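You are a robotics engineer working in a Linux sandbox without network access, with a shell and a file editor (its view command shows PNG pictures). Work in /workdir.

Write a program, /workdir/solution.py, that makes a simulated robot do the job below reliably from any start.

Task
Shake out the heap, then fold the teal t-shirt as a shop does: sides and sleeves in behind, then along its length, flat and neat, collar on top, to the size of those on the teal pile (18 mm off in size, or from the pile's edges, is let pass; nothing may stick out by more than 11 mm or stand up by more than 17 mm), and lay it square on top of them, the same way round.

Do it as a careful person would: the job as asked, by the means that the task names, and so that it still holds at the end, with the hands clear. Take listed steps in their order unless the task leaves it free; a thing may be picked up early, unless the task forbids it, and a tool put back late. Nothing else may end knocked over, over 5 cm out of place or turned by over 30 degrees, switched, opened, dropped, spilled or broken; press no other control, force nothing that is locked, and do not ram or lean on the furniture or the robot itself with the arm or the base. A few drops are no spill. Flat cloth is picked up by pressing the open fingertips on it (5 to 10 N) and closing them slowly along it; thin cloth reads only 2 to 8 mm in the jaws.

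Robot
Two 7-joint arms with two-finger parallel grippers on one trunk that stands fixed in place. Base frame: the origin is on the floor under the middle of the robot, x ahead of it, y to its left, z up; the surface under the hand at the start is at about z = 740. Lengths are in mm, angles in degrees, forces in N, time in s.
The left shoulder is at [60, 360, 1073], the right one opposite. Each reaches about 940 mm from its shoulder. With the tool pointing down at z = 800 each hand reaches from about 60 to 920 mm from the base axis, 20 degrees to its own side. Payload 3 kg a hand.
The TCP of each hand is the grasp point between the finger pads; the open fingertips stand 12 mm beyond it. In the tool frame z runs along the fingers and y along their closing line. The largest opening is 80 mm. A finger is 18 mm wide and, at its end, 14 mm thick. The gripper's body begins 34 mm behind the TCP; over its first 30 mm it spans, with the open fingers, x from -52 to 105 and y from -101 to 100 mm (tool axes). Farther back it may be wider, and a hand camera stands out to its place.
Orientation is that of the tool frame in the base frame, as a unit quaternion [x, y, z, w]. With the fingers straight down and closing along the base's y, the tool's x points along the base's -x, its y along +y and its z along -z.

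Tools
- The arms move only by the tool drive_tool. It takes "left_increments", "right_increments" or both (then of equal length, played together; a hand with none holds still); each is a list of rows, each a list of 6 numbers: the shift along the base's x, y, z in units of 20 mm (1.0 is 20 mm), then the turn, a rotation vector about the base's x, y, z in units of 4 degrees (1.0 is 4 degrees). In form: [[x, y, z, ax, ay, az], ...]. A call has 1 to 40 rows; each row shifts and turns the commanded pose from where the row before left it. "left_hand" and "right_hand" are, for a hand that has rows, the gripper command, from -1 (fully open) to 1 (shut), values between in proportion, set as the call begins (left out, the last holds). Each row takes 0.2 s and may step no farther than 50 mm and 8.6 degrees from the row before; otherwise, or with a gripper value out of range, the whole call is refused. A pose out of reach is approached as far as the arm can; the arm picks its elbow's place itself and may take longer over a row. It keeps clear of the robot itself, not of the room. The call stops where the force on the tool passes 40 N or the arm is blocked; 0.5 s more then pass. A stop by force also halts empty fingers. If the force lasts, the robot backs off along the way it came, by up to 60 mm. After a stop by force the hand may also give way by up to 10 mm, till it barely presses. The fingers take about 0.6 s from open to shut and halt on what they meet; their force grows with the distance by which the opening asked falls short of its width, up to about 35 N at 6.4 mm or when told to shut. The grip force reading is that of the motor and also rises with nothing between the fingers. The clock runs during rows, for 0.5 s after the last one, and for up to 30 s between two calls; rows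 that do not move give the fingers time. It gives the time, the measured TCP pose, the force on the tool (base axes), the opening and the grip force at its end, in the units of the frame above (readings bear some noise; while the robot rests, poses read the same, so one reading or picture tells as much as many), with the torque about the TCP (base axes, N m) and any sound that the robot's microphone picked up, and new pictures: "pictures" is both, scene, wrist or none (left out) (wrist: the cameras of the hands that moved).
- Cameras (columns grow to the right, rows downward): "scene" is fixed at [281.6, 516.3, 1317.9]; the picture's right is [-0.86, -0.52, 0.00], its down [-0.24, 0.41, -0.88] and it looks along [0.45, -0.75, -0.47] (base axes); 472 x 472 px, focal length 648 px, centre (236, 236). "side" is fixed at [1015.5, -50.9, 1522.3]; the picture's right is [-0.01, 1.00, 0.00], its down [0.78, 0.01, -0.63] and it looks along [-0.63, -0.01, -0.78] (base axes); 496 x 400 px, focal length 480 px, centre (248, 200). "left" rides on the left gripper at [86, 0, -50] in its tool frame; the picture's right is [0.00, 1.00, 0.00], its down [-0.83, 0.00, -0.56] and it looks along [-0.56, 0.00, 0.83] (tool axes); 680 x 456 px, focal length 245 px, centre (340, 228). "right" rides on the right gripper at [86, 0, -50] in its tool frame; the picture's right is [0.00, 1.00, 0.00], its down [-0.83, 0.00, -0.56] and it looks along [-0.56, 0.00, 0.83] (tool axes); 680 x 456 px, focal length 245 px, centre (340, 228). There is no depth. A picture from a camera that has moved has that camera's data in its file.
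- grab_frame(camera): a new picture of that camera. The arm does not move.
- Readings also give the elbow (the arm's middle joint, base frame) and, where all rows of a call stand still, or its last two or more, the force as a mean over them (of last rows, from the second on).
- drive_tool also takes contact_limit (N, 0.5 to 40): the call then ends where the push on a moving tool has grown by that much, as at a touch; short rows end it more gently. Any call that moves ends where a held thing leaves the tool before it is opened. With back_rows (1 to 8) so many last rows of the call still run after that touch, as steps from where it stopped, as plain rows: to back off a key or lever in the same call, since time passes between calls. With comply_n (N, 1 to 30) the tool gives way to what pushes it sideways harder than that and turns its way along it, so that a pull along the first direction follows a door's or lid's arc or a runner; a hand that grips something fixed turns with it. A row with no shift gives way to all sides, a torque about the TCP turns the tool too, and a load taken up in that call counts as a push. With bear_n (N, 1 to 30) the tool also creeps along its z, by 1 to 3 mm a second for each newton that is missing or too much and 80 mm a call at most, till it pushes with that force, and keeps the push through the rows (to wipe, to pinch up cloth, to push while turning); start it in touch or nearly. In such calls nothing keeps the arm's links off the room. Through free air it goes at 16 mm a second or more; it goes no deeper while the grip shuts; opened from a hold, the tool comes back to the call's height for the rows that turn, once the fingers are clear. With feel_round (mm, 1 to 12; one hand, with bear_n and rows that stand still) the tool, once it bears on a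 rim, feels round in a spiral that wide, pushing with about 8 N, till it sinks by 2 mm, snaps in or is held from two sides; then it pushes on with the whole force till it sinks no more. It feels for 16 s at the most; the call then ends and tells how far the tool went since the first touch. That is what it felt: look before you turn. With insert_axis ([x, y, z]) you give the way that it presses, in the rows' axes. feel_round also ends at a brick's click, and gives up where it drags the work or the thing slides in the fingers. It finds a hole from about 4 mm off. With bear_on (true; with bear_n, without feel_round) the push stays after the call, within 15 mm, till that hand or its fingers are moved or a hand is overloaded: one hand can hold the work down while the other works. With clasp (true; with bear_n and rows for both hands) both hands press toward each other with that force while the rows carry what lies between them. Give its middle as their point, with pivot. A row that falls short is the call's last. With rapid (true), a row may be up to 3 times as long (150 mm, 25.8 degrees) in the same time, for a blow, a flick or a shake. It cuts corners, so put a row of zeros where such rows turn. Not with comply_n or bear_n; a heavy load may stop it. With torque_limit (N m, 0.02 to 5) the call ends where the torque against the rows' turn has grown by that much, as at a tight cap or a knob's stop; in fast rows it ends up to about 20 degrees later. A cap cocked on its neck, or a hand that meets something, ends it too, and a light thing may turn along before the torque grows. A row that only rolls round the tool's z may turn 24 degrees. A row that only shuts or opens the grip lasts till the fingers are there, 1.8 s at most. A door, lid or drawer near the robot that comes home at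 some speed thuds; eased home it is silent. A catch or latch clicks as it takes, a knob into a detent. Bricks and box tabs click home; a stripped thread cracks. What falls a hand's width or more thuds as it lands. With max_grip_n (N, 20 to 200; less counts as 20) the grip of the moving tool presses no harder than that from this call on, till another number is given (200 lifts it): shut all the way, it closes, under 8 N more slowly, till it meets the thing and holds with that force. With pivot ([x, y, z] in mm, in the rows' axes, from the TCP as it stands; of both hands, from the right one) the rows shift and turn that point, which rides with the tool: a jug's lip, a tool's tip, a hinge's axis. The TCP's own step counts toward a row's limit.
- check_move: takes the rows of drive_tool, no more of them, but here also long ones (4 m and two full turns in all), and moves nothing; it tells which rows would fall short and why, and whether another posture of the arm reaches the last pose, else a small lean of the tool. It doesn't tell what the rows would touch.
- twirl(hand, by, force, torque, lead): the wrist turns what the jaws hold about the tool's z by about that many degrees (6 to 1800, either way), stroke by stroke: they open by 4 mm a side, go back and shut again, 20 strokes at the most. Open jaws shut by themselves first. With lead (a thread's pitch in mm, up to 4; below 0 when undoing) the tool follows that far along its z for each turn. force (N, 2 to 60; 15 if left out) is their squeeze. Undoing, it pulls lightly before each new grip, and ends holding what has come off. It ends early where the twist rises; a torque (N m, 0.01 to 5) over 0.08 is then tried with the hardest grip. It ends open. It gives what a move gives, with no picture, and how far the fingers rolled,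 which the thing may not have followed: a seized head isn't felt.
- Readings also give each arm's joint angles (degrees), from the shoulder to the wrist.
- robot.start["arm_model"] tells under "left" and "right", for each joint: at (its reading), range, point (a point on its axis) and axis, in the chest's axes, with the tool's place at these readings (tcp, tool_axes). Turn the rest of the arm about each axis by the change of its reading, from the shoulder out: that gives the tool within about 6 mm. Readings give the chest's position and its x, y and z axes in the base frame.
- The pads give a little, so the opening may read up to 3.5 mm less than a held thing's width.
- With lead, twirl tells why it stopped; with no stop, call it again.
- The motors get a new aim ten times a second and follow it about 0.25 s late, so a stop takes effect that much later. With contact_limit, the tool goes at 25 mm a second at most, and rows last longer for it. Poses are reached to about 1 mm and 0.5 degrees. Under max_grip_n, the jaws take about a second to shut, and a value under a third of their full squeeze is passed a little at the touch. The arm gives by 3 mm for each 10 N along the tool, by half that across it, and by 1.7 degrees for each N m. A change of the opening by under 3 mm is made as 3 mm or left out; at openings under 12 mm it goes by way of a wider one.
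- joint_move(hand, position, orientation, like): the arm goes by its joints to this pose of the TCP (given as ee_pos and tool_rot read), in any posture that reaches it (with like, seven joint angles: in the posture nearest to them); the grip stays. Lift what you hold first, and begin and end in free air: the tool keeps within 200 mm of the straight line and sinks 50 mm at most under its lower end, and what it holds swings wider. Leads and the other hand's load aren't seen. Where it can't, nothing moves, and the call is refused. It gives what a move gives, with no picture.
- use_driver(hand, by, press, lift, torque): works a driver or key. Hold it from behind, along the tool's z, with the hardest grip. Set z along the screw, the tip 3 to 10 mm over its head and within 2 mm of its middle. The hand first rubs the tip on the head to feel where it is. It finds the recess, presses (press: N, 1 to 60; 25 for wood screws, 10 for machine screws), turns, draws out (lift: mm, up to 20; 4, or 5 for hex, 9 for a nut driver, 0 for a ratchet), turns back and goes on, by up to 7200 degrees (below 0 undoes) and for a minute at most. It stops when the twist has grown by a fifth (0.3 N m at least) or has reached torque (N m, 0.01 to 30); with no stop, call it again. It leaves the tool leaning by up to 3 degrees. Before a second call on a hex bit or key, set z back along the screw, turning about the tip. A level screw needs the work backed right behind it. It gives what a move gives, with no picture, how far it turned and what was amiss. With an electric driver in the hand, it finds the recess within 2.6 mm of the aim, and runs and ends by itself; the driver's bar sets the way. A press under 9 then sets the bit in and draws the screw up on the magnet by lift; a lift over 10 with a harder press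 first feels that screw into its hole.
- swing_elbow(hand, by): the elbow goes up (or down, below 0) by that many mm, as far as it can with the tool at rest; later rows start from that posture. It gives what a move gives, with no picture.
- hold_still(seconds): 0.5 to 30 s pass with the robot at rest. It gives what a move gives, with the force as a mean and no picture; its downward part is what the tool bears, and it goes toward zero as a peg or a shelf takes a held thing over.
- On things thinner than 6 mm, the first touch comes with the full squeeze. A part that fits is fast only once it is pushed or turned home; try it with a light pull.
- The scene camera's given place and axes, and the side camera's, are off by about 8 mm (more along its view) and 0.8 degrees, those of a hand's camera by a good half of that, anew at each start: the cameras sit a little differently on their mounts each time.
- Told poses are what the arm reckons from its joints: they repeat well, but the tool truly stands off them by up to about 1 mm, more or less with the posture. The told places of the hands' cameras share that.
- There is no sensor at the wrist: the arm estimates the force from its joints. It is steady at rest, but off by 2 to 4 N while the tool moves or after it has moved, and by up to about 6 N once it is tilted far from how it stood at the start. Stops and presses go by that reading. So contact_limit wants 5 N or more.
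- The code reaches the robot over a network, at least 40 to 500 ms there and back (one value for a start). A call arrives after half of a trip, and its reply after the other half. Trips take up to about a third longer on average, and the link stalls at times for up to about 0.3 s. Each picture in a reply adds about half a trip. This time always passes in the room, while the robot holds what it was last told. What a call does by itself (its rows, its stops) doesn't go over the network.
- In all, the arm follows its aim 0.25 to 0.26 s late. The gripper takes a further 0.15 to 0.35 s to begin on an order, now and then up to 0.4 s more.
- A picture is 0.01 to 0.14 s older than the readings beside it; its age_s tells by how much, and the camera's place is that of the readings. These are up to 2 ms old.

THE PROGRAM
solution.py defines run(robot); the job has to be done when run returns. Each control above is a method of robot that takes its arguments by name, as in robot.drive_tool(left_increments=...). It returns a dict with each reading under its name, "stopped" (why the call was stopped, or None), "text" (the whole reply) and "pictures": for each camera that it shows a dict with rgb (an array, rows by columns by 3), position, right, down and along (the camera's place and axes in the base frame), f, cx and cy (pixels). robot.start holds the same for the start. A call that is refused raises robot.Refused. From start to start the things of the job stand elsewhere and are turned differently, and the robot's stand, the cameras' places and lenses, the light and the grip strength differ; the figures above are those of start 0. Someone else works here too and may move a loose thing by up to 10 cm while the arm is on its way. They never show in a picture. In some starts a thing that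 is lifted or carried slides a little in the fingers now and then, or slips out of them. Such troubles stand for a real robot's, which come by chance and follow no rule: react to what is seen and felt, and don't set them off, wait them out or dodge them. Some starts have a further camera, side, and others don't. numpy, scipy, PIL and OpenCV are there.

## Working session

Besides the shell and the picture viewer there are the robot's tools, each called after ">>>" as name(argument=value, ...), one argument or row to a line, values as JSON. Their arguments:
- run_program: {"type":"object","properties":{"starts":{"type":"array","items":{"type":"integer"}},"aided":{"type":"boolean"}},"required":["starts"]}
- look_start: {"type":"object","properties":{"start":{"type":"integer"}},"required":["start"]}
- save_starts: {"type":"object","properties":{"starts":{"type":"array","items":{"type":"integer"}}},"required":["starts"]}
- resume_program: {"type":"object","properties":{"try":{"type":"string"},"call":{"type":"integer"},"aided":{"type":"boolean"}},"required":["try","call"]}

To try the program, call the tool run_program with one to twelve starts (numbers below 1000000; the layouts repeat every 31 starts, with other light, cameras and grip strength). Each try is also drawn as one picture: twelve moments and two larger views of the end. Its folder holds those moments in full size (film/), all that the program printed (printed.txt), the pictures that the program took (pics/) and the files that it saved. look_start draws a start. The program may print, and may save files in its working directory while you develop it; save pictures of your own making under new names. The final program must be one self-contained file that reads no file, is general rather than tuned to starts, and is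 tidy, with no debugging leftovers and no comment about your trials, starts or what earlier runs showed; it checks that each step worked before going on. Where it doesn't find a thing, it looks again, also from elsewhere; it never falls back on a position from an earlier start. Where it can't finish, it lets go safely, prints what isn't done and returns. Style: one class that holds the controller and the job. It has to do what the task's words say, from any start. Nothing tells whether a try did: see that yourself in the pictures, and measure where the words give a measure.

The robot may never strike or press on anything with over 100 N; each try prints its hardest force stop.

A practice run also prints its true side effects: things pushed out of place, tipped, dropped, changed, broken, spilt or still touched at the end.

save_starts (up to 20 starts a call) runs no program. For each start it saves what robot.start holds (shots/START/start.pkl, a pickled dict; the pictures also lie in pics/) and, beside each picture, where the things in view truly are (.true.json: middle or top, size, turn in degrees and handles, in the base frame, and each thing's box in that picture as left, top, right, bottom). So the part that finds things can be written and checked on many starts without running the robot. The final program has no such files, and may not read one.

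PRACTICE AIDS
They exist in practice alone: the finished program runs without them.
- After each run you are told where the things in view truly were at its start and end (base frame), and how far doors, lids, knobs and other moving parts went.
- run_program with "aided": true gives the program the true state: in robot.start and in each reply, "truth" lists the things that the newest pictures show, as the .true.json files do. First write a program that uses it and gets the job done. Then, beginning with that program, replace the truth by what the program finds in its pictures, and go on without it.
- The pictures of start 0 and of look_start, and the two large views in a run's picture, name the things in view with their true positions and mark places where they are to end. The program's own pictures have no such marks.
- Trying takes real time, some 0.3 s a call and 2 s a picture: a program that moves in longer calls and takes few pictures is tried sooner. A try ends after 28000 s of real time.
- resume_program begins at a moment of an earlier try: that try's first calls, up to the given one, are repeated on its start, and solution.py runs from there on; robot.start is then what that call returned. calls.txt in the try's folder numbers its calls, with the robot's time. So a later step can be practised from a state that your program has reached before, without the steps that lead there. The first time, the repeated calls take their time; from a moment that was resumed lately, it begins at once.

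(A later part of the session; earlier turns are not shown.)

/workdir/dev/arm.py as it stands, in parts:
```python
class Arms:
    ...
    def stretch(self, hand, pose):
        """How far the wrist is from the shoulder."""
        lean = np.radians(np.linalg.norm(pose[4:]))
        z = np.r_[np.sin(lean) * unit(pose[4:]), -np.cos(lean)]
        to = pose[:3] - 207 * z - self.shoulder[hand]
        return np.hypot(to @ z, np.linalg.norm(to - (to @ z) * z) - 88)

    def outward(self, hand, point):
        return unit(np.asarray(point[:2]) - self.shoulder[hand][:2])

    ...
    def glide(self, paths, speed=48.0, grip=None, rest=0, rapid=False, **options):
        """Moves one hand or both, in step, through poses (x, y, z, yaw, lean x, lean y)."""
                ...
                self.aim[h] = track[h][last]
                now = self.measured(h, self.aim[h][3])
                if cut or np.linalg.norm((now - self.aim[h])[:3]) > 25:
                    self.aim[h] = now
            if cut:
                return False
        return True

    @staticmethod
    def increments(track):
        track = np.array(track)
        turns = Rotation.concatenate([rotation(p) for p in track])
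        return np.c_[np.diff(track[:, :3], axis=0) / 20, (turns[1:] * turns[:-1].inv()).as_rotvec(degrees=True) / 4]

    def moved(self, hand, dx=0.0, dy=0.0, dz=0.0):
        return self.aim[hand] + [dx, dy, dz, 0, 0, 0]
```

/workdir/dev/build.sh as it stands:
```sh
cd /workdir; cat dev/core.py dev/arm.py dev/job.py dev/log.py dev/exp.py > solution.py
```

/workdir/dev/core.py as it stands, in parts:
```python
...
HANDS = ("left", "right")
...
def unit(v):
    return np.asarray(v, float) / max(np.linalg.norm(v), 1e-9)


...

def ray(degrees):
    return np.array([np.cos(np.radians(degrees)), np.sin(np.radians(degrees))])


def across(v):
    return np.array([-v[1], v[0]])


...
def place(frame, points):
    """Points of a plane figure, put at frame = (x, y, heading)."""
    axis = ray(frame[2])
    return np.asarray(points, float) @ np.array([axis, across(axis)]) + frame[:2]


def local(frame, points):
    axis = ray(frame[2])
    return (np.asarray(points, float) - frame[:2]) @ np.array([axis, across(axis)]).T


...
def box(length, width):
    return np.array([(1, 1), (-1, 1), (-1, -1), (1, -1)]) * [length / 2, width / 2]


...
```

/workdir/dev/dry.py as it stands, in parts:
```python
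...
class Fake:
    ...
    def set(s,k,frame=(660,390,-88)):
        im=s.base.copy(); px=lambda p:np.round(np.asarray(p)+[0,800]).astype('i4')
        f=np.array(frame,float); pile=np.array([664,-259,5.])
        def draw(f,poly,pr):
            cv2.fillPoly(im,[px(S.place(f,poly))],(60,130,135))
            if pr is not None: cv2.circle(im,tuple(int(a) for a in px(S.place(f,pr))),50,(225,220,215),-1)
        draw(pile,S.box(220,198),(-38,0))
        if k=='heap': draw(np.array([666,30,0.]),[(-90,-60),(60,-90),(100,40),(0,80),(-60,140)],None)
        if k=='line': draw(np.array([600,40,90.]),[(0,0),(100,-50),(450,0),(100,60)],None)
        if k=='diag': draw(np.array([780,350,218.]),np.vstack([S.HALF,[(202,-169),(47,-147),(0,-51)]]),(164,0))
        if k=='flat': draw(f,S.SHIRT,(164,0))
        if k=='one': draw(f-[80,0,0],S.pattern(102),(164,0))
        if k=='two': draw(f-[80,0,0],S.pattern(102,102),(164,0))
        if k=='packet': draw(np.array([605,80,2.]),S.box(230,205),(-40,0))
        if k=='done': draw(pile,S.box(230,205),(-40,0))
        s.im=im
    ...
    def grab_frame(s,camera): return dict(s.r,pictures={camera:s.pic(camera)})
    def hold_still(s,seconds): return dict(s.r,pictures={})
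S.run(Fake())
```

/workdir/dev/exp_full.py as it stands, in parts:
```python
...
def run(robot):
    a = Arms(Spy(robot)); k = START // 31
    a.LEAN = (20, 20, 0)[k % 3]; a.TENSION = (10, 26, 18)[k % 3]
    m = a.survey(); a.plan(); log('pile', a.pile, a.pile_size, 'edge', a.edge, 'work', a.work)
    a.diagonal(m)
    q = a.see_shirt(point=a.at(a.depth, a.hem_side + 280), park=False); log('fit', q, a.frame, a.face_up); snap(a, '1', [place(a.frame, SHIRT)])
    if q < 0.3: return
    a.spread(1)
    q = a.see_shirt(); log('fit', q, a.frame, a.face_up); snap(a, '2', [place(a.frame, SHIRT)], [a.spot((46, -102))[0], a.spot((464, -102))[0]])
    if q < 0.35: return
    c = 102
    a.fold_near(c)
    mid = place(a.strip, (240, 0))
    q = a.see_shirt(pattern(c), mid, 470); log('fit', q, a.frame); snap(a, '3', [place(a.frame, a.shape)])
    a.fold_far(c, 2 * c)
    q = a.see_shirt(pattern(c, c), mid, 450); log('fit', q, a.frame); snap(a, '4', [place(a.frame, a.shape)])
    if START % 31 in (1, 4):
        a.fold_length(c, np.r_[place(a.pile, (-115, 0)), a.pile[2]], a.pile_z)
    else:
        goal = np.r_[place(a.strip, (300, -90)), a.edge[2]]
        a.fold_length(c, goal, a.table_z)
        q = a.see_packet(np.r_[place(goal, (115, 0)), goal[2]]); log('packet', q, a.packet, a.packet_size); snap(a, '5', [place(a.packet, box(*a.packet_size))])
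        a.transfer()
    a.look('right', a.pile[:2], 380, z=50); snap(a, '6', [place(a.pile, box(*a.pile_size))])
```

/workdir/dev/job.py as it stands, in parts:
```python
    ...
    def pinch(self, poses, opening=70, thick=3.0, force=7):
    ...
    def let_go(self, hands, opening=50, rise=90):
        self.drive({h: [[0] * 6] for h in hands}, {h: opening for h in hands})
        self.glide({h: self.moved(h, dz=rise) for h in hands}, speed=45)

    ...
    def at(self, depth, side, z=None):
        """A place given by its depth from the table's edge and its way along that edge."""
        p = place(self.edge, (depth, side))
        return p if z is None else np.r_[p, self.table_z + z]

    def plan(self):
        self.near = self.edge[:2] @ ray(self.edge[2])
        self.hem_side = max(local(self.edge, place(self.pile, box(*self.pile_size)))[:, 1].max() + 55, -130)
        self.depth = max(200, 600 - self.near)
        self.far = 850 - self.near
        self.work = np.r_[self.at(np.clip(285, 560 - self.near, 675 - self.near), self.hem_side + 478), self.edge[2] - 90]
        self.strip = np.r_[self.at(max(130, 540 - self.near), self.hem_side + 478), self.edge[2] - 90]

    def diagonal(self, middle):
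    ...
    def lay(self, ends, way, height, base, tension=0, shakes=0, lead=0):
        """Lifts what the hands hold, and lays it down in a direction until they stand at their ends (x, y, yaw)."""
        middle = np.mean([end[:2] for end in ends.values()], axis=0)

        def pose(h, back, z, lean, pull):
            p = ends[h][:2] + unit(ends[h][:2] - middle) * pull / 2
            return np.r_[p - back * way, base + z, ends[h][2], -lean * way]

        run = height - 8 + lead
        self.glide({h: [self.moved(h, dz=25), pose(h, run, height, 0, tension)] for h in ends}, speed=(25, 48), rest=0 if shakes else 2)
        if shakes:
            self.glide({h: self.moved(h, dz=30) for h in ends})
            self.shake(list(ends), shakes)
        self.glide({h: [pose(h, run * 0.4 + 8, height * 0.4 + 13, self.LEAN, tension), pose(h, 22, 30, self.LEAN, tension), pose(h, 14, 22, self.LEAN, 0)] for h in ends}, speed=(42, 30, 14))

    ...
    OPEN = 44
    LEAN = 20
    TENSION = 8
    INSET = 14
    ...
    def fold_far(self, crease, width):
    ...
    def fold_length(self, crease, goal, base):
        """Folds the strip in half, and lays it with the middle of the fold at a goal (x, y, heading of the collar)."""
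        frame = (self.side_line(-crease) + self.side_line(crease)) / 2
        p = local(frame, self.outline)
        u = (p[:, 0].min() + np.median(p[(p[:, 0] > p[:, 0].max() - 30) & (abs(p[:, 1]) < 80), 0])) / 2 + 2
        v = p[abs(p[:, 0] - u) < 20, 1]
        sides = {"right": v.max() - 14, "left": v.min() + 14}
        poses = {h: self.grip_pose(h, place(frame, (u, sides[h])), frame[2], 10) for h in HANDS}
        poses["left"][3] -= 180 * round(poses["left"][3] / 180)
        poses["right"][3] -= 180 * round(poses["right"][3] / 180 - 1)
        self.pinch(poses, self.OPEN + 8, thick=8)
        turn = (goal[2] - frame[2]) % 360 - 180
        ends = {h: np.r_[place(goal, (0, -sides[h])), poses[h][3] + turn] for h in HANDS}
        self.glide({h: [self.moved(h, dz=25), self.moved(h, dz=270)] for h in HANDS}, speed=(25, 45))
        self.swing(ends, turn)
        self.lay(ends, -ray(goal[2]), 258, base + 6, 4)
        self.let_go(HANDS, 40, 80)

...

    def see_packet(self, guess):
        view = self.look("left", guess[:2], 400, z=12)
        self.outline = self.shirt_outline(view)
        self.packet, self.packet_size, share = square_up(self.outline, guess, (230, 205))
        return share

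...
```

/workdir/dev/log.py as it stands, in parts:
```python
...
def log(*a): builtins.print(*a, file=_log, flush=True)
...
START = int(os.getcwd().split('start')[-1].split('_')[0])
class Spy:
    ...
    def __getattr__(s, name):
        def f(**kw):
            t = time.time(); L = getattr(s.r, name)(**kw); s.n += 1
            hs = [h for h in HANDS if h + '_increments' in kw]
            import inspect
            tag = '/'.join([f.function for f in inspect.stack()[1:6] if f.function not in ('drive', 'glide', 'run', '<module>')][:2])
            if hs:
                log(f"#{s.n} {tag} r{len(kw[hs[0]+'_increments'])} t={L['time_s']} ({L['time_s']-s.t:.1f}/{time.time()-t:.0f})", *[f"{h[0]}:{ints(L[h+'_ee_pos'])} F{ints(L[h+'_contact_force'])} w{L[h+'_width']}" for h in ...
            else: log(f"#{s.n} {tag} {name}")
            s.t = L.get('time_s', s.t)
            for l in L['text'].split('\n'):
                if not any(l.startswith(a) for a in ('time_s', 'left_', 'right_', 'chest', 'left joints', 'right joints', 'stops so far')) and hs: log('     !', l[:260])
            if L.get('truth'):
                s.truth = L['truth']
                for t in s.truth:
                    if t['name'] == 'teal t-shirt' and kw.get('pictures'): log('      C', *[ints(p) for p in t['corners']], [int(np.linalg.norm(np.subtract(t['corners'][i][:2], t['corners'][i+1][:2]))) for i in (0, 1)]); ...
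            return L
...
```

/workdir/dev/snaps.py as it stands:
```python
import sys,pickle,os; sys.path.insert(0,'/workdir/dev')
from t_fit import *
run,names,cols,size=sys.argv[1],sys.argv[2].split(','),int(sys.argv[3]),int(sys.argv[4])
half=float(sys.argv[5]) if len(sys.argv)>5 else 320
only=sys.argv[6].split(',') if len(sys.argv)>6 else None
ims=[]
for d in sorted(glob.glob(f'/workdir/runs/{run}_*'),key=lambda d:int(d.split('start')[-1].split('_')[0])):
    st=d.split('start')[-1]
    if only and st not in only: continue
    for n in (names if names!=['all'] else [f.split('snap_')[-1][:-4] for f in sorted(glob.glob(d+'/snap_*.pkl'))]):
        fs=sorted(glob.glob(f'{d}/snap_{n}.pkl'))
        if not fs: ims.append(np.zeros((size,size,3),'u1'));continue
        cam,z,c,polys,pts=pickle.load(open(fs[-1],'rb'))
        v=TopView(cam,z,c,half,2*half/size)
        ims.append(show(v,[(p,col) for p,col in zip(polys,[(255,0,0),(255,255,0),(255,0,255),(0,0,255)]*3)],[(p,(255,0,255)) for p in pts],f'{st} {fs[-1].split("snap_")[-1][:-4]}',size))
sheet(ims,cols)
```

```bash
cd /workdir; python3 - <<'E'
s=open('dev/arm.py').read()
s=s.replace('''    @staticmethod
''','''    def reaches(self, paths):
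        """Whether the arms can go through these poses, as far as the robot itself is in the way."""
        rows = {h + "_increments": self.increments([self.aim[h], *p]).tolist() for h, p in paths.items()}
        return "fall short" not in self.robot.check_move(**rows)["text"]

    @staticmethod
''')
open('dev/arm.py','w').write(s)
s=open('dev/job.py').read()
s=s.replace('''        self.strip = np.r_[self.at(max(130, 540 - self.near), self.hem_side + 478), self.edge[2] - 90]
''','''        pile_side = local(self.edge, place(self.pile, box(*self.pile_size)))[:, 1].max()
        for skew in range(16, -1, -2):
            corner = self.at(max(20, 400 - self.near), max(pile_side + 35, -170) + 204 * np.sin(np.radians(skew)))
            self.strip = np.r_[place(np.r_[corner, self.edge[2] - 90 - skew], (-478, 102)), self.edge[2] - 90 - skew]
            if np.linalg.norm(place(self.strip, (239, 90)) - self.shoulder["right"][:2]) < 790:
                break
''')
s=s.replace("    LEAN = 20\n","    LEAN = 0\n")
a=s.index('        sides = {"right": v.max()'); b=s.index('    def see_packet')
s=s[:a]+'''        sides = {"right": v.max() - 12, "left": v.min() + 12}
        up = np.array([0, 0, 1, 0, 0, 0])
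        self.glide({"left": np.r_[place(frame, (u, sides["left"])), self.table_z + 150, wrapped(frame[2] + 90), 0, 0]}, rapid=True, speed=90)
        for lean, twist, roll in ((12, 0, 0), (16, 0, 0), (16, 6, 2), (17, 12, 3), (18, 18, 5)):
            poses = {}
            for h, side in (("left", -1), ("right", 1)):
                yaw = wrapped(frame[2] + 90) + side * twist
                way = ray(yaw)
                for tilt in [lean] if h == "left" else range(30):
                    pose = self.touching(place(frame, (u, sides[h])), yaw + 90 + 90 * side, tilt * way + side * roll * across(way))
                    if self.stretch(h, pose) < 712:
                        break
                poses[h] = pose
            ok = self.reaches({h: [p + 90 * up, p + 4 * up] for h, p in poses.items()})
            log("third", lean, twist, roll, ok, poses)
            if ok:
                break
        self.pinch(poses, self.OPEN + 8, thick=8)
        turn = wrapped(goal[2] + 180 - frame[2])
        start = {h: self.aim[h].copy() for h in HANDS}
        middle = np.mean([p[:2] for p in start.values()], axis=0)
        back = -self.outward("right", middle)
        square = {"left": wrapped(frame[2] + 90), "right": wrapped(frame[2] + 90) + 180}

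        def swung(h, part, z, shift, upright):
            p = place(np.r_[middle + shift * back, turn * part], start[h][:2] - middle)
            return np.r_[p, start[h][2] + z, square[h] + turn * part, start[h][4:] * (1 - upright)]

        self.glide({h: [swung(h, *step) for step in ((0, 25, 0, 0), (0.08, 150, 15, 0), (0.22, 265, 40, 0.2), (0.5, 270, 60, 1), (0.75, 270, 70, 1), (1, 270, 80, 1))] for h in HANDS}, speed=(25, 45, 45, 45, 45, 45))
        ends = {h: np.r_[place(goal, (0, -sides[h])), square[h] + turn] for h in HANDS}
        self.lay(ends, -ray(goal[2]), 258, base + 6, 4)
        self.let_go(HANDS, 40, 80)

    def touching(self, point, yaw, lean):
        """The pose in which the fingertips touch the table at a point."""
        angle = np.radians(np.linalg.norm(lean))
        return np.r_[point - 12 * np.sin(angle) * unit(lean), self.table_z + 12 * np.cos(angle) + 6 * np.sin(angle), yaw, lean]

'''+s[b:]
s=s.replace("self.glide({h: [self.moved(h, dz=25), pose(h, run, height, 0, tension)] for h in ends}, speed=(25, 48), rest=0 if shakes else 2)",
"low = self.aim[next(iter(ends))][2] < base + 100\n        self.glide({h: [self.moved(h, dz=25)] * low + [pose(h, run, height, 0, tension)] for h in ends}, speed=(25, 48)[not low:], rest=0 if shakes else 3)")
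open('dev/job.py','w').write(s)
s=open('dev/core.py').read()
s=s.replace('''def ray(''','''def wrapped(degrees):
    return (degrees + 180) % 360 - 180


def ray(''',1)
open('dev/core.py','w').write(s)
s=open('dev/exp_full.py').read()
s=s.replace("a.LEAN = (20, 20, 0)[k % 3]; a.TENSION = (10, 26, 18)[k % 3]","a.TENSION = 20")
s=s.replace("in (1, 4)","in (18, 4)").replace("'work', a.work)","'work', a.work, 'strip', a.strip)")
s=s.replace("    a.fold_far(c, 2 * c)\n","    a.fold_far(c, 2 * c)\n").replace("    if START % 31 in","    a.LEAN = (0, 20, 10)[k % 3]; a.OPEN = (44, 44, 30)[k % 3]\n    if START % 31 in")
s=s.replace("place(a.strip, (300, -90)), a.edge[2]]","a.at(max(45, 430 - a.near), a.hem_side + 130), a.edge[2]]")
open('dev/exp.py','w').write(s)
s=open('dev/dry.py').read()
s=s.replace("    def hold_still","    def check_move(s,**k): return dict(text='fine')\n    def hold_still")
s=s.replace("f-[80,0,0]","f-[80,0,8]").replace("[605,80,2.]","[605,40,2.]")
open('dev/dry.py','w').write(s)
s=open('dev/log.py').read()
s=s.replace("hs = [h for h in HANDS if h + '_increments' in kw]","hs = [h for h in HANDS if h + '_increments' in kw and name == 'drive_tool']")
s=s.replace('''else: log(f"#{s.n} {tag} {name}")''','''else: log(f"#{s.n} {tag} {name}", L['text'][:160] if name == 'check_move' else '')''')
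open('dev/log.py','w').write(s)
E
sh dev/build.sh; python3 dev/dry.py 0; grep -v '!' /tmp/dry_start0/log.txt | cut -c1-130 | sed 's/F\[0, 0, 0\]//g' | tail -28; grep pile /tmp/dry_start0/log.txt; python3 dev/dry.py 4
```

```text
#1 survey r3 t=1.4 (1.4/0) l:[560, 250, 1200]  w79.9 r:[540, -250, 1200]  w79.9
#2 survey r5 t=3.2 (1.8/0) l:[600, 200, 1180]  w79.9 r:[600, -200, 1180]  w79.9
#3 survey r5 t=5.0 (1.8/0) l:[640, 130, 1000]  w79.9 r:[600, -220, 1000]  w79.9
#4 survey r4 t=6.6 (1.6/0) l:[600, 200, 1200]  w79.9 r:[560, -220, 1200]  w79.9
pile [ 661.80867657 -257.82205098    4.94354203] [209.42308931 188.38560731] edge [452.5   0.    0. ] work [675.         378.04378
#5 look/diagonal r4 t=8.2 (1.6/0) l:[586, 39, 982]  w80.0 r:[470, -400, 1020]  w80.0
#6 pinch/diagonal r8 t=10.6 (2.4/0) l:[614, 144, 780]  w80.0
#7 pinch/diagonal r2 t=11.8 (1.2/0) l:[614, 144, 755]  w80.0
#8 pinch/diagonal r1 t=12.8 (1.0/0) l:[614, 144, 755]  w3.0
#9 diagonal r9 t=15.4 (2.6/0) l:[602, 80, 1302]  w3.0
#10 shake/diagonal r2 t=16.6 (1.2/0) l:[602, 80, 1302]  w3.0
#11 diagonal r16 t=20.6 (4.0/0) l:[602, 520, 802]  w3.0
#12 look/diagonal r6 t=22.6 (2.0/0) r:[529, 87, 982]  w80.0
#13 pinch/diagonal r8 t=25.0 (2.4/0) r:[599, 61, 780]  w64.0
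#14 pinch/diagonal r2 t=26.2 (1.2/0) r:[599, 61, 755]  w64.0
#15 pinch/diagonal r1 t=27.2 (1.0/0) r:[599, 61, 755]  w3.0
#16 diagonal r9 t=29.8 (2.6/0) l:[652, 400, 1182]  w3.0 r:[652, -90, 1182]  w3.0
#17 shake/diagonal r4 t=31.4 (1.6/0) l:[652, 400, 1182]  w3.0 r:[652, -90, 1182]  w3.0
#18 diagonal r16 t=35.4 (4.0/0) l:[502, 385, 764]  w3.0 r:[502, -90, 764]  w3.0
#19 let_go/diagonal r1 t=36.4 (1.0/0) l:[502, 385, 764]  w70.0
#20 let_go/diagonal r2 t=37.6 (1.2/0) l:[502, 385, 854]  w70.0
#21 look/see_shirt r6 t=39.6 (2.0/0) l:[578, 180, 1174]  w80.0
fit 0.512249443207127 [782.73072408 350.24573348 217.78677711] True
#22 pinch/spread r8 t=42.0 (2.4/0) l:[813, 212, 782]  w44.0
#23 pinch/spread r3 t=43.4 (1.4/0) l:[813, 212, 755]  w44.0
#24 pinch/spread r1 t=44.4 (1.0/0) l:[813, 212, 755]  w3.0
#25 spread r3 t=45.8 (1.4/0) l:[813, 212, 875]  w3.0 r:[502, -90, 884]  w3.0
pile [ 661.80867657 -257.82205098    4.94354203] [209.42308931 188.38560731] edge [452.5   0.    0. ] work [675.         378.04378473 -90.        ] strip [623.90583877 366.08715397 -96.        ]Traceback (most recent call last):
  File "/workdir/dev/dry.py", line 58, in <module>
    S.run(Fake())
    ~~~~~^^^^^^^^
  File "/workdir/solution.py", line 720, in run
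    a.spread(1)
    ~~~~~~~~^^^
  File "/workdir/solution.py", line 584, in spread
    self.lay(ends, across(ray(self.work[2])), 420, self.table_z, 14, 2, 25)
    ~~~~~~~~^^^^^^^^^^^^^^^^^^^^^^^^^^^^^^^^^^^^^^^^^^^^^^^^^^^^^^^^^^^^^^^
  File "/workdir/solution.py", line 571, in lay
    self.glide({h: [self.moved(h, dz=25)] * low + [pose(h, run, height, 0, tension)] for h in ends}, speed=(25, 48)[not low:], rest=0 if shakes else 3)
                   ~~~~~~~~~~~~~~~~~~~~~~~^~~~~
TypeError: can't multiply sequence by non-int of type 'numpy.bool'
Traceback (most recent call last):
  File "/workdir/dev/dry.py", line 58, in <module>
    S.run(Fake())
    ~~~~~^^^^^^^^
  File "/workdir/solution.py", line 720, in run
    a.spread(1)
    ~~~~~~~~^^^
  File "/workdir/solution.py", line 584, in spread
    self.lay(ends, across(ray(self.work[2])), 420, self.table_z, 14, 2, 25)
    ~~~~~~~~^^^^^^^^^^^^^^^^^^^^^^^^^^^^^^^^^^^^^^^^^^^^^^^^^^^^^^^^^^^^^^^
  File "/workdir/solution.py", line 571, in lay
    self.glide({h: [self.moved(h, dz=25)] * low + [pose(h, run, height, 0, tension)] for h in ends}, speed=(25, 48)[not low:], rest=0 if shakes else 3)
                   ~~~~~~~~~~~~~~~~~~~~~~~^~~~~
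TypeError: can't multiply sequence by non-int of type 'numpy.bool'
```

```bash
cd /workdir; sed -i 's/low = self.aim\[next(iter(ends))\]\[2\] < base + 100/low = bool(self.aim[next(iter(ends))][2] < base + 100)/' dev/job.py; sh dev/build.sh; python3 dev/dry.py 0 2>&1 | tail -5; grep -v '!' /tmp/dry_start0/log.txt | cut -c1-110 | sed 's/F\[0, 0, 0\]//g' | grep -A12 "fold_length r" | head -14; python3 dev/dry.py 4
```

```text
#51 fold_length r8 t=95.2 (2.4/0) l:[464, 160, 892]  w80.0
#52 reaches/fold_length check_move fine
third 12 0 0 True {'left': array([461.31245483, 160.17010639, 752.98524135,  -6.1889659 ,
        11.93006093,  -1.29369478]), 'right': array([645.25942838, 140.22291236, 752.        , 173.8110341 ,
         0.        ,   0.        ])}
#53 pinch/fold_length r10 t=98.0 (2.8/0) l:[461, 160, 788]  w52.0 r:[645, 140, 787]  w52.0
#54 pinch/fold_length r3 t=99.4 (1.4/0) l:[461, 160, 761]  w52.0 r:[645, 140, 760]  w52.0
#55 pinch/fold_length r1 t=100.4 (1.0/0) l:[461, 160, 761]  w3.0 r:[645, 140, 760]  w3.0
#56 fold_length r17 t=104.6 (4.2/0) l:[498, 185, 1031]  w3.0 r:[498, 0, 1030]  w3.0
#57 lay/fold_length r9 t=107.2 (2.6/0) l:[748, 123, 1006]  w3.0 r:[748, -64, 1006]  w3.0
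#58 lay/fold_length r11 t=110.2 (3.0/0) l:[512, 121, 770]  w3.0 r:[512, -62, 770]  w3.0
#59 let_go/fold_length r1 t=111.2 (1.0/0) l:[512, 121, 770]  w40.0 r:[512, -62, 770]  w40.
#60 let_go/fold_length r2 t=112.4 (1.2/0) l:[512, 121, 850]  w40.0 r:[512, -62, 850]  w40.
#61 look/see_packet r5 t=114.2 (1.8/0) l:[538, 31, 1054]  w80.0 r:[470, -400, 1022]  w80.0
```

>>> run_program(
  starts=[4,35,66,18,49,80,0,31,62,16,47,78],
  aided=true,
)

```text
start 4: the program ran to its end; ended at 155 s after 62 calls; force stops 1, the hardest at 40 N; side effects: none; picture: runs/012_start4/film.png
truly, at the start (base frame, mm): teal t-shirt middle [600.0, 162.0, 770.0], its own corners (two of the hem, then the upper outer ends) [[521.0, 149.0, 742.0], [601.0, 131.0, 745.0], [623.0, 79.0, 741.0], [513.0, 221.0, 741.0]], the middle of its top edge [700.0, 179.0, 749.0], 18% lying open; folded teal t-shirt middle [524.0, -158.0, 771.0], turned -89.0 degrees; folded teal t-shirt middle [532.0, -153.0, 750.0], turned -91.0 degrees
truly, at the end (base frame, mm): teal t-shirt middle [532.0, -156.0, 790.0], its own corners (two of the hem, then the upper outer ends) [[612.0, -46.0, 742.0], [626.0, -272.0, 754.0], [591.0, -175.0, 796.0], [604.0, -102.0, 797.0]], the middle of its top edge [649.0, -178.0, 778.0], 33% lying open; folded teal t-shirt middle [523.0, -158.0, 771.0], turned -89.0 degrees; folded teal t-shirt middle [532.0, -153.0, 750.0], turned -91.0 degrees

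start 35: the program ran to its end; ended at 147 s after 62 calls; force stops 1, the hardest at 40 N; side effects: none; picture: runs/012_start35/film.png
truly, at the start (base frame, mm): teal t-shirt middle [600.0, 162.0, 770.0], its own corners (two of the hem, then the upper outer ends) [[521.0, 149.0, 742.0], [601.0, 131.0, 745.0], [623.0, 79.0, 741.0], [513.0, 221.0, 741.0]], the middle of its top edge [700.0, 179.0, 749.0], 18% lying open; folded teal t-shirt middle [524.0, -158.0, 771.0], turned -89.0 degrees; folded teal t-shirt middle [532.0, -153.0, 750.0], turned -91.0 degrees
truly, at the end (base frame, mm): teal t-shirt middle [498.0, -117.0, 796.0], its own corners (two of the hem, then the upper outer ends) [[478.0, 49.0, 750.0], [590.0, -114.0, 792.0], [509.0, -78.0, 791.0], [494.0, -74.0, 787.0]], the middle of its top edge [563.0, -52.0, 780.0], 24% lying open; folded teal t-shirt middle [524.0, -158.0, 771.0], turned -89.0 degrees; folded teal t-shirt middle [532.0, -153.0, 750.0], turned -91.0 degrees

start 66: the program ran to its end; ended at 143 s after 61 calls; force stops 0; side effects: none; picture: runs/012_start66/film.png
truly, at the start (base frame, mm): teal t-shirt middle [600.0, 162.0, 770.0], its own corners (two of the hem, then the upper outer ends) [[521.0, 150.0, 742.0], [601.0, 131.0, 745.0], [623.0, 79.0, 741.0], [513.0, 221.0, 741.0]], the middle of its top edge [700.0, 180.0, 749.0], 18% lying open; folded teal t-shirt middle [524.0, -157.0, 771.0], turned -89.0 degrees; folded teal t-shirt middle [532.0, -153.0, 750.0], turned -91.0 degrees
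truly, at the end (base frame, mm): teal t-shirt middle [532.0, -151.0, 793.0], its own corners (two of the hem, then the upper outer ends) [[642.0, -42.0, 760.0], [598.0, -234.0, 788.0], [613.0, -183.0, 795.0], [598.0, -112.0, 787.0]], the middle of its top edge [647.0, -145.0, 777.0], 32% lying open; folded teal t-shirt middle [524.0, -157.0, 771.0], turned -89.0 degrees; folded teal t-shirt middle [532.0, -153.0, 750.0], turned -91.0 degrees

start 18: the program ran to its end; ended at 159 s after 61 calls; force stops 0; side effects: none; picture: runs/012_start18/film.png
truly, at the start (base frame, mm): teal t-shirt middle [594.0, 110.0, 770.0], its own corners (two of the hem, then the upper outer ends) [[517.0, 134.0, 742.0], [582.0, 82.0, 745.0], [579.0, 25.0, 741.0], [543.0, 202.0, 741.0]], the middle of its top edge [692.0, 81.0, 749.0], 18% lying open; folded teal t-shirt middle [572.0, -134.0, 771.0], turned -91.0 degrees; folded teal t-shirt middle [581.0, -131.0, 750.0], turned -93.0 degrees
truly, at the end (base frame, mm): teal t-shirt middle [571.0, -135.0, 791.0], its own corners (two of the hem, then the upper outer ends) [[661.0, -15.0, 766.0], [672.0, -254.0, 756.0], [630.0, -146.0, 790.0], [643.0, -58.0, 802.0]], the middle of its top edge [688.0, -149.0, 783.0], 33% lying open; folded teal t-shirt middle [572.0, -134.0, 771.0], turned -91.0 degrees; folded teal t-shirt middle [581.0, -131.0, 750.0], turned -93.0 degrees

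start 49: the program ran to its end; ended at 152 s after 63 calls; force stops 0; side effects: none; picture: runs/012_start49/film.png
truly, at the start (base frame, mm): teal t-shirt middle [594.0, 110.0, 770.0], its own corners (two of the hem, then the upper outer ends) [[518.0, 134.0, 742.0], [582.0, 82.0, 745.0], [579.0, 25.0, 741.0], [543.0, 201.0, 741.0]], the middle of its top edge [692.0, 81.0, 749.0], 18% lying open; folded teal t-shirt middle [572.0, -134.0, 771.0], turned -91.0 degrees; folded teal t-shirt middle [581.0, -132.0, 750.0], turned -93.0 degrees
truly, at the end (base frame, mm): teal t-shirt middle [586.0, -137.0, 789.0], its own corners (two of the hem, then the upper outer ends) [[655.0, -21.0, 754.0], [633.0, -241.0, 768.0], [660.0, -194.0, 791.0], [651.0, -55.0, 800.0]], the middle of its top edge [700.0, -137.0, 779.0], 34% lying open; folded teal t-shirt middle [572.0, -134.0, 771.0], turned -91.0 degrees; folded teal t-shirt middle [581.0, -132.0, 750.0], turned -93.0 degrees

start 80: the program ran to its end; ended at 145 s after 62 calls; force stops 0; side effects: none; picture: runs/012_start80/film.png
truly, at the start (base frame, mm): teal t-shirt middle [594.0, 110.0, 770.0], its own corners (two of the hem, then the upper outer ends) [[518.0, 134.0, 742.0], [582.0, 82.0, 745.0], [579.0, 25.0, 741.0], [543.0, 201.0, 741.0]], the middle of its top edge [692.0, 81.0, 749.0], 18% lying open; folded teal t-shirt middle [572.0, -134.0, 771.0], turned -91.0 degrees; folded teal t-shirt middle [581.0, -132.0, 750.0], turned -93.0 degrees
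truly, at the end (base frame, mm): teal t-shirt middle [588.0, -135.0, 789.0], its own corners (two of the hem, then the upper outer ends) [[657.0, -18.0, 742.0], [656.0, -240.0, 763.0], [655.0, -200.0, 792.0], [655.0, -75.0, 800.0]], the middle of its top edge [704.0, -145.0, 776.0], 34% lying open; folded teal t-shirt middle [572.0, -134.0, 771.0], turned -91.0 degrees; folded teal t-shirt middle [581.0, -132.0, 750.0], turned -93.0 degrees

start 0: the program ran to its end; ended at 76 s after 32 calls; force stops 0; side effects: none; picture: runs/012_start0/film.png
truly, at the start (base frame, mm): teal t-shirt middle [666.0, 7.0, 770.0], its own corners (two of the hem, then the upper outer ends) [[593.0, 38.0, 742.0], [651.0, -20.0, 745.0], [642.0, -76.0, 741.0], [625.0, 103.0, 741.0]], the middle of its top edge [761.0, -32.0, 749.0], 18% lying open; folded teal t-shirt middle [652.0, -269.0, 771.0], turned -82.0 degrees; folded teal t-shirt middle [664.0, -259.0, 750.0], turned -85.0 degrees
truly, at the end (base frame, mm): teal t-shirt middle [573.0, -82.0, 745.0], its own corners (two of the hem, then the upper outer ends) [[556.0, -7.0, 741.0], [465.0, -57.0, 761.0], [865.0, -95.0, 746.0], [427.0, -37.0, 648.0]], the middle of its top edge [603.0, -151.0, 744.0], 34% lying open; folded teal t-shirt middle [652.0, -269.0, 771.0], turned -82.0 degrees; folded teal t-shirt middle [664.0, -259.0, 750.0], turned -85.0 degrees

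start 31: the program ran to its end; ended at 157 s after 71 calls; force stops 0; side effects: none; picture: runs/012_start31/film.png
truly, at the start (base frame, mm): teal t-shirt middle [666.0, 7.0, 770.0], its own corners (two of the hem, then the upper outer ends) [[593.0, 39.0, 742.0], [651.0, -20.0, 745.0], [642.0, -76.0, 741.0], [625.0, 103.0, 741.0]], the middle of its top edge [761.0, -32.0, 749.0], 18% lying open; folded teal t-shirt middle [653.0, -269.0, 771.0], turned -82.0 degrees; folded teal t-shirt middle [664.0, -259.0, 750.0], turned -85.0 degrees
truly, at the end (base frame, mm): teal t-shirt middle [717.0, -260.0, 796.0], its own corners (two of the hem, then the upper outer ends) [[737.0, -147.0, 777.0], [703.0, -141.0, 770.0], [784.0, -299.0, 754.0], [774.0, -158.0, 761.0]], the middle of its top edge [834.0, -296.0, 768.0], 27% lying open; folded teal t-shirt middle [653.0, -269.0, 771.0], turned -82.0 degrees; folded teal t-shirt middle [664.0, -259.0, 750.0], turned -85.0 degrees

start 62: the program ran to its end; ended at 166 s after 71 calls; force stops 0; side effects: none; picture: runs/012_start62/film.png
truly, at the start (base frame, mm): teal t-shirt middle [666.0, 7.0, 770.0], its own corners (two of the hem, then the upper outer ends) [[593.0, 39.0, 742.0], [651.0, -20.0, 745.0], [642.0, -76.0, 741.0], [625.0, 103.0, 741.0]], the middle of its top edge [761.0, -32.0, 749.0], 18% lying open; folded teal t-shirt middle [653.0, -269.0, 771.0], turned -82.0 degrees; folded teal t-shirt middle [664.0, -259.0, 750.0], turned -85.0 degrees
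truly, at the end (base frame, mm): teal t-shirt middle [720.0, -251.0, 795.0], its own corners (two of the hem, then the upper outer ends) [[735.0, -145.0, 770.0], [703.0, -160.0, 785.0], [777.0, -278.0, 765.0], [770.0, -142.0, 752.0]], the middle of its top edge [841.0, -309.0, 756.0], 26% lying open; folded teal t-shirt middle [653.0, -269.0, 771.0], turned -82.0 degrees; folded teal t-shirt middle [664.0, -259.0, 750.0], turned -85.0 degrees

start 16: the program ran to its end; ended at 71 s after 33 calls; force stops 1, the hardest at 40 N; side effects: none; picture: runs/012_start16/film.png
truly, at the start (base frame, mm): teal t-shirt middle [617.0, 8.0, 770.0], its own corners (two of the hem, then the upper outer ends) [[539.0, 27.0, 742.0], [607.0, -21.0, 745.0], [607.0, -77.0, 741.0], [560.0, 96.0, 741.0]], the middle of its top edge [717.0, -14.0, 749.0], 18% lying open; folded teal t-shirt middle [621.0, -215.0, 771.0], turned -93.0 degrees; folded teal t-shirt middle [630.0, -215.0, 750.0], turned -96.0 degrees
truly, at the end (base frame, mm): teal t-shirt middle [589.0, -32.0, 751.0], its own corners (two of the hem, then the upper outer ends) [[584.0, 17.0, 741.0], [492.0, 56.0, 759.0], [879.0, -30.0, 769.0], [409.0, -5.0, 702.0]], the middle of its top edge [625.0, -100.0, 745.0], 31% lying open; folded teal t-shirt middle [621.0, -215.0, 771.0], turned -93.0 degrees; folded teal t-shirt middle [630.0, -215.0, 750.0], turned -96.0 degrees

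start 47: the program ran to its end; ended at 175 s after 74 calls; force stops 1, the hardest at 40 N; side effects: none; picture: runs/012_start47/film.png
truly, at the start (base frame, mm): teal t-shirt middle [617.0, 8.0, 770.0], its own corners (two of the hem, then the upper outer ends) [[539.0, 27.0, 742.0], [607.0, -21.0, 745.0], [607.0, -77.0, 741.0], [560.0, 96.0, 741.0]], the middle of its top edge [717.0, -14.0, 749.0], 18% lying open; folded teal t-shirt middle [621.0, -215.0, 771.0], turned -93.0 degrees; folded teal t-shirt middle [630.0, -215.0, 750.0], turned -96.0 degrees
truly, at the end (base frame, mm): teal t-shirt middle [683.0, -171.0, 790.0], its own corners (two of the hem, then the upper outer ends) [[646.0, -262.0, 784.0], [746.0, -147.0, 781.0], [734.0, -74.0, 741.0], [763.0, -167.0, 780.0]], the middle of its top edge [674.0, -80.0, 742.0], 26% lying open; folded teal t-shirt middle [621.0, -215.0, 771.0], turned -93.0 degrees; folded teal t-shirt middle [630.0, -215.0, 750.0], turned -96.0 degrees

start 78: the program ran to its end; ended at 178 s after 74 calls; force stops 1, the hardest at 40 N; side effects: none; picture: runs/012_start78/film.png
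truly, at the start (base frame, mm): teal t-shirt middle [617.0, 8.0, 770.0], its own corners (two of the hem, then the upper outer ends) [[539.0, 27.0, 742.0], [607.0, -21.0, 745.0], [607.0, -77.0, 741.0], [560.0, 96.0, 741.0]], the middle of its top edge [717.0, -14.0, 749.0], 18% lying open; folded teal t-shirt middle [621.0, -215.0, 771.0], turned -93.0 degrees; folded teal t-shirt middle [630.0, -215.0, 750.0], turned -96.0 degrees
truly, at the end (base frame, mm): teal t-shirt middle [691.0, -173.0, 789.0], its own corners (two of the hem, then the upper outer ends) [[648.0, -256.0, 786.0], [774.0, -207.0, 742.0], [734.0, -58.0, 741.0], [753.0, -152.0, 802.0]], the middle of its top edge [694.0, -81.0, 747.0], 27% lying open; folded teal t-shirt middle [621.0, -215.0, 771.0], turned -93.0 degrees; folded teal t-shirt middle [630.0, -215.0, 750.0], turned -96.0 degrees
```

```bash
cd /workdir; python3 dev/snaps.py 012 6 6 280 190 4,35,66,18,49,80; cp /tmp/m.png /tmp/a.png;  python3 dev/snaps.py 012 4,5,6 6 280 260 31,62,47,78; python3 - <<'E'
import cv2,numpy as np
cv2.imwrite('/tmp/m.png',np.vstack([cv2.imread('/tmp/a.png'),cv2.imread('/tmp/m.png')]))
E
for s in 35 47; do grep -v "^      [TC]" runs/012_start$s/log.txt | cut -c1-190 | grep -A24 "fold_length r[0-9] " | grep -v "^   \(  \)\? *[-0-9]"| head -$((s==35?11:16)); done; grep -v "^      [TC]" runs/012_start0/log.txt | cut -c1-150 | sed -n '13,36p'
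```

```text
#52 fold_length r8 t=122.5 (2.5/2) l:[416, 212, 889] F[1, 0, 0] w80.1
#53 reaches/fold_length check_move every row is in reach
third 12 0 0 True {'left': array([ 4.14702763e+02,  2.11387487e+02,  7.52985241e+02, -5.95751236e-01,
#54 pinch/fold_length r11 t=125.8 (3.3/2) l:[414, 211, 785] F[-1, 0, 0] w51.9 r:[592, 209, 783] F[0, 1, 1] w51.9
#55 pinch/fold_length r2 t=127.1 (1.3/4) l:[415, 211, 762] F[0, 0, 2] w51.9 r:[594, 209, 761] F[0, 0, 0] w51.9
#56 pinch/fold_length r1 t=132.8 (5.7/48) l:[416, 211, 758] F[-1, 2, 7] w7.3 r:[594, 210, 757] F[0, 0, 7] w6.4
#57 fold_length r17 t=135.3 (2.5/36) l:[398, 214, 1021] F[1, -1, -2] w6.8 r:[557, 138, 1018] F[-1, 0, -2] w4.4
     ! stopped in row 10 (left hand): the arm was blocked (arm near the other arm); the commanded pose is now the measured one
#58 lay/fold_length r12 t=137.3 (2.0/34) l:[468, 138, 1027] F[0, 0, -1] w6.8 r:[590, 9, 1026] F[-1, 1, -2] w4.4
     ! left hand out of reach, approached as far as the arm can: row 3 (row 3: the arm would meet the other arm; short by 24.0 mm and 4.0 degrees)
#59 lay/fold_length r14 t=141.1 (3.8/62) l:[424, -69, 807] F[2, 1, 3] w6.6 r:[422, -244, 806] F[-1, 1, 1] w4.4
#52 fold_length r8 t=124.6 (2.8/2) l:[491, 171, 889] F[-1, 2, 0] w79.6
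#53 reaches/fold_length check_move left hand would fall short: row 2 (row 2: the arm would meet the other arm; short by 23.0 mm and 0.0 degrees; another posture of the arm reaches the last p

third 12 0 0 False {'left': array([4.88485224e+02, 1.70713874e+02, 7.52985241e+02, 6.02922423e-02,
#54 reaches/fold_length check_move right hand would fall short: row 2 (row 2: the arm would meet the other arm; short by 66.0 mm and 0.0 degrees; no clear posture reaches the last pose from 
third 16 0 0 False {'left': array([4.87672517e+02, 1.70713019e+02, 7.53188964e+02, 6.02922423e-02,
#55 reaches/fold_length check_move every row is in reach
third 16 6 2 True {'left': array([487.73372072, 171.4698639 , 753.19427925,  -5.93970776,
#56 pinch/fold_length r11 t=130.4 (5.8/3) l:[487, 172, 805] F[-1, 0, 0] w51.9 r:[677, 170, 785] F[1, 0, 0] w51.9
     ! left hand out of reach, approached as far as the arm can: row 10 (row 10: the arm would meet the other arm; short by 20.0 mm and 0.0 degrees)
#57 pinch/fold_length r4 t=131.3 (0.9/1) l:[487, 172, 805] F[-1, 0, 0] w51.9 r:[677, 170, 785] F[1, 0, 0] w51.9
     ! stopped in row 1 (left hand): the arm was blocked (arm near the other arm); the commanded pose is now the measured one
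#58 pinch/fold_length r1 t=132.9 (1.6/1) l:[487, 172, 803] F[-1, 1, 0] w0.0 r:[677, 170, 781] F[1, 1, 0] w0.0
#59 fold_length r17 t=137.5 (4.6/3) l:[528, 208, 1073] F[0, 1, 0] w0.0 r:[524, 19, 1050] F[2, 1, 0] w0.0
#60 lay/fold_length r8 t=139.8 (2.3/2) l:[748, 175, 1006] F[-1, 2, 0] w0.0 r:[748, -17, 1006] F[1, 0, 0] w0.0
#61 lay/fold_length r11 t=142.9 (3.1/5) l:[512, 173, 770] F[0, 0, 0] w0.0 r:[512, -15, 770] F[0, 0, 1] w0.0
#12 look/diagonal r6 t=27.1 (2.1/16) r:[525, 86, 982] F[0, -2, -3] w79.9
#13 pinch/diagonal r8 t=29.7 (2.6/19) r:[691, 99, 780] F[0, -1, 0] w64.0
#14 pinch/diagonal r2 t=30.8 (1.1/8) r:[692, 99, 756] F[0, -1, 0] w64.0
#15 pinch/diagonal r1 t=36.5 (5.7/37) r:[693, 99, 754] F[-1, 0, 7] w4.3
#16 diagonal r9 t=39.0 (2.5/23) l:[648, 392, 1178] F[0, 2, 0] w3.5 r:[649, -95, 1179] F[-1, 1, 1] w4.3
#17 shake/diagonal r4 t=40.6 (1.6/13) l:[650, 394, 1176] F[2, 1, -2] w3.5 r:[651, -94, 1178] F[1, 0, -3] w4.3
#18 diagonal r16 t=44.9 (4.3/37) l:[499, 377, 761] F[0, 2, 1] w3.5 r:[499, -95, 761] F[0, 0, 0] w4.3
#19 let_go/diagonal r1 t=46.7 (1.8/14) l:[499, 377, 761] F[0, 2, 1] w69.9
#20 let_go/diagonal r2 t=47.8 (1.1/8) l:[499, 378, 851] F[1, 2, 0] w69.9
#21 look/see_shirt r5 t=50.2 (2.4/16) l:[573, 176, 1170] F[0, 1, 1] w79.9
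fit 0.5412026726057907 [347.07279954 156.00363153   4.65210952] False
#22 pinch/spread r8 t=53.6 (3.4/23) l:[415, 273, 778] F[0, 1, 1] w44.0
#23 pinch/spread r2 t=54.7 (1.1/7) l:[415, 272, 755] F[-1, 1, 2] w44.0
#24 pinch/spread r1 t=56.5 (1.8/10) l:[415, 272, 754] F[0, 2, 0] w0.0
#25 spread r3 t=58.7 (2.2/15) l:[416, 272, 875] F[0, 0, -1] w0.0 r:[498, -95, 880] F[-1, -1, 0] w4.3
#26 lay/spread r12 t=61.8 (3.1/25) l:[366, 320, 1162] F[0, 0, 0] w0.0 r:[396, -96, 1159] F[0, -2, -1] w4.3
#27 lay/spread r1 t=62.7 (0.9/7) l:[367, 320, 1192] F[0, 1, 0] w0.0 r:[396, -96, 1189] F[1, 1, 0] w4.3
#28 shake/lay r4 t=64.9 (2.2/17) l:[366, 320, 1192] F[0, 1, 2] w0.0 r:[397, -96, 1188] F[-1, 0, 0] w4.3
#29 lay/spread r18 t=69.5 (4.6/44) l:[790, 314, 764] F[0, 2, 0] w0.0 r:[818, -89, 761] F[-1, -1, 2] w4.3
#30 let_go/spread r1 t=71.7 (2.2/21) l:[789, 313, 764] F[0, 0, -1] w50.5 r:[818, -89, 760] F[-1, 0, 0] w50.0
#31 let_go/spread r2 t=73.0 (1.3/8) l:[789, 313, 855] F[0, 1, 0] w50.5 r:[818, -90, 852] F[-1, 1, 0] w50.0
#32 look/see_shirt r7 t=76.1 (3.1/3) l:[599, 132, 1175] F[-1, 2, 2] w79.9 r:[469, -400, 1020] F[0, -1, 0] w79.9
fit 0.21380846325167038 [543.59954265 321.86704628 278.46739167] False
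```

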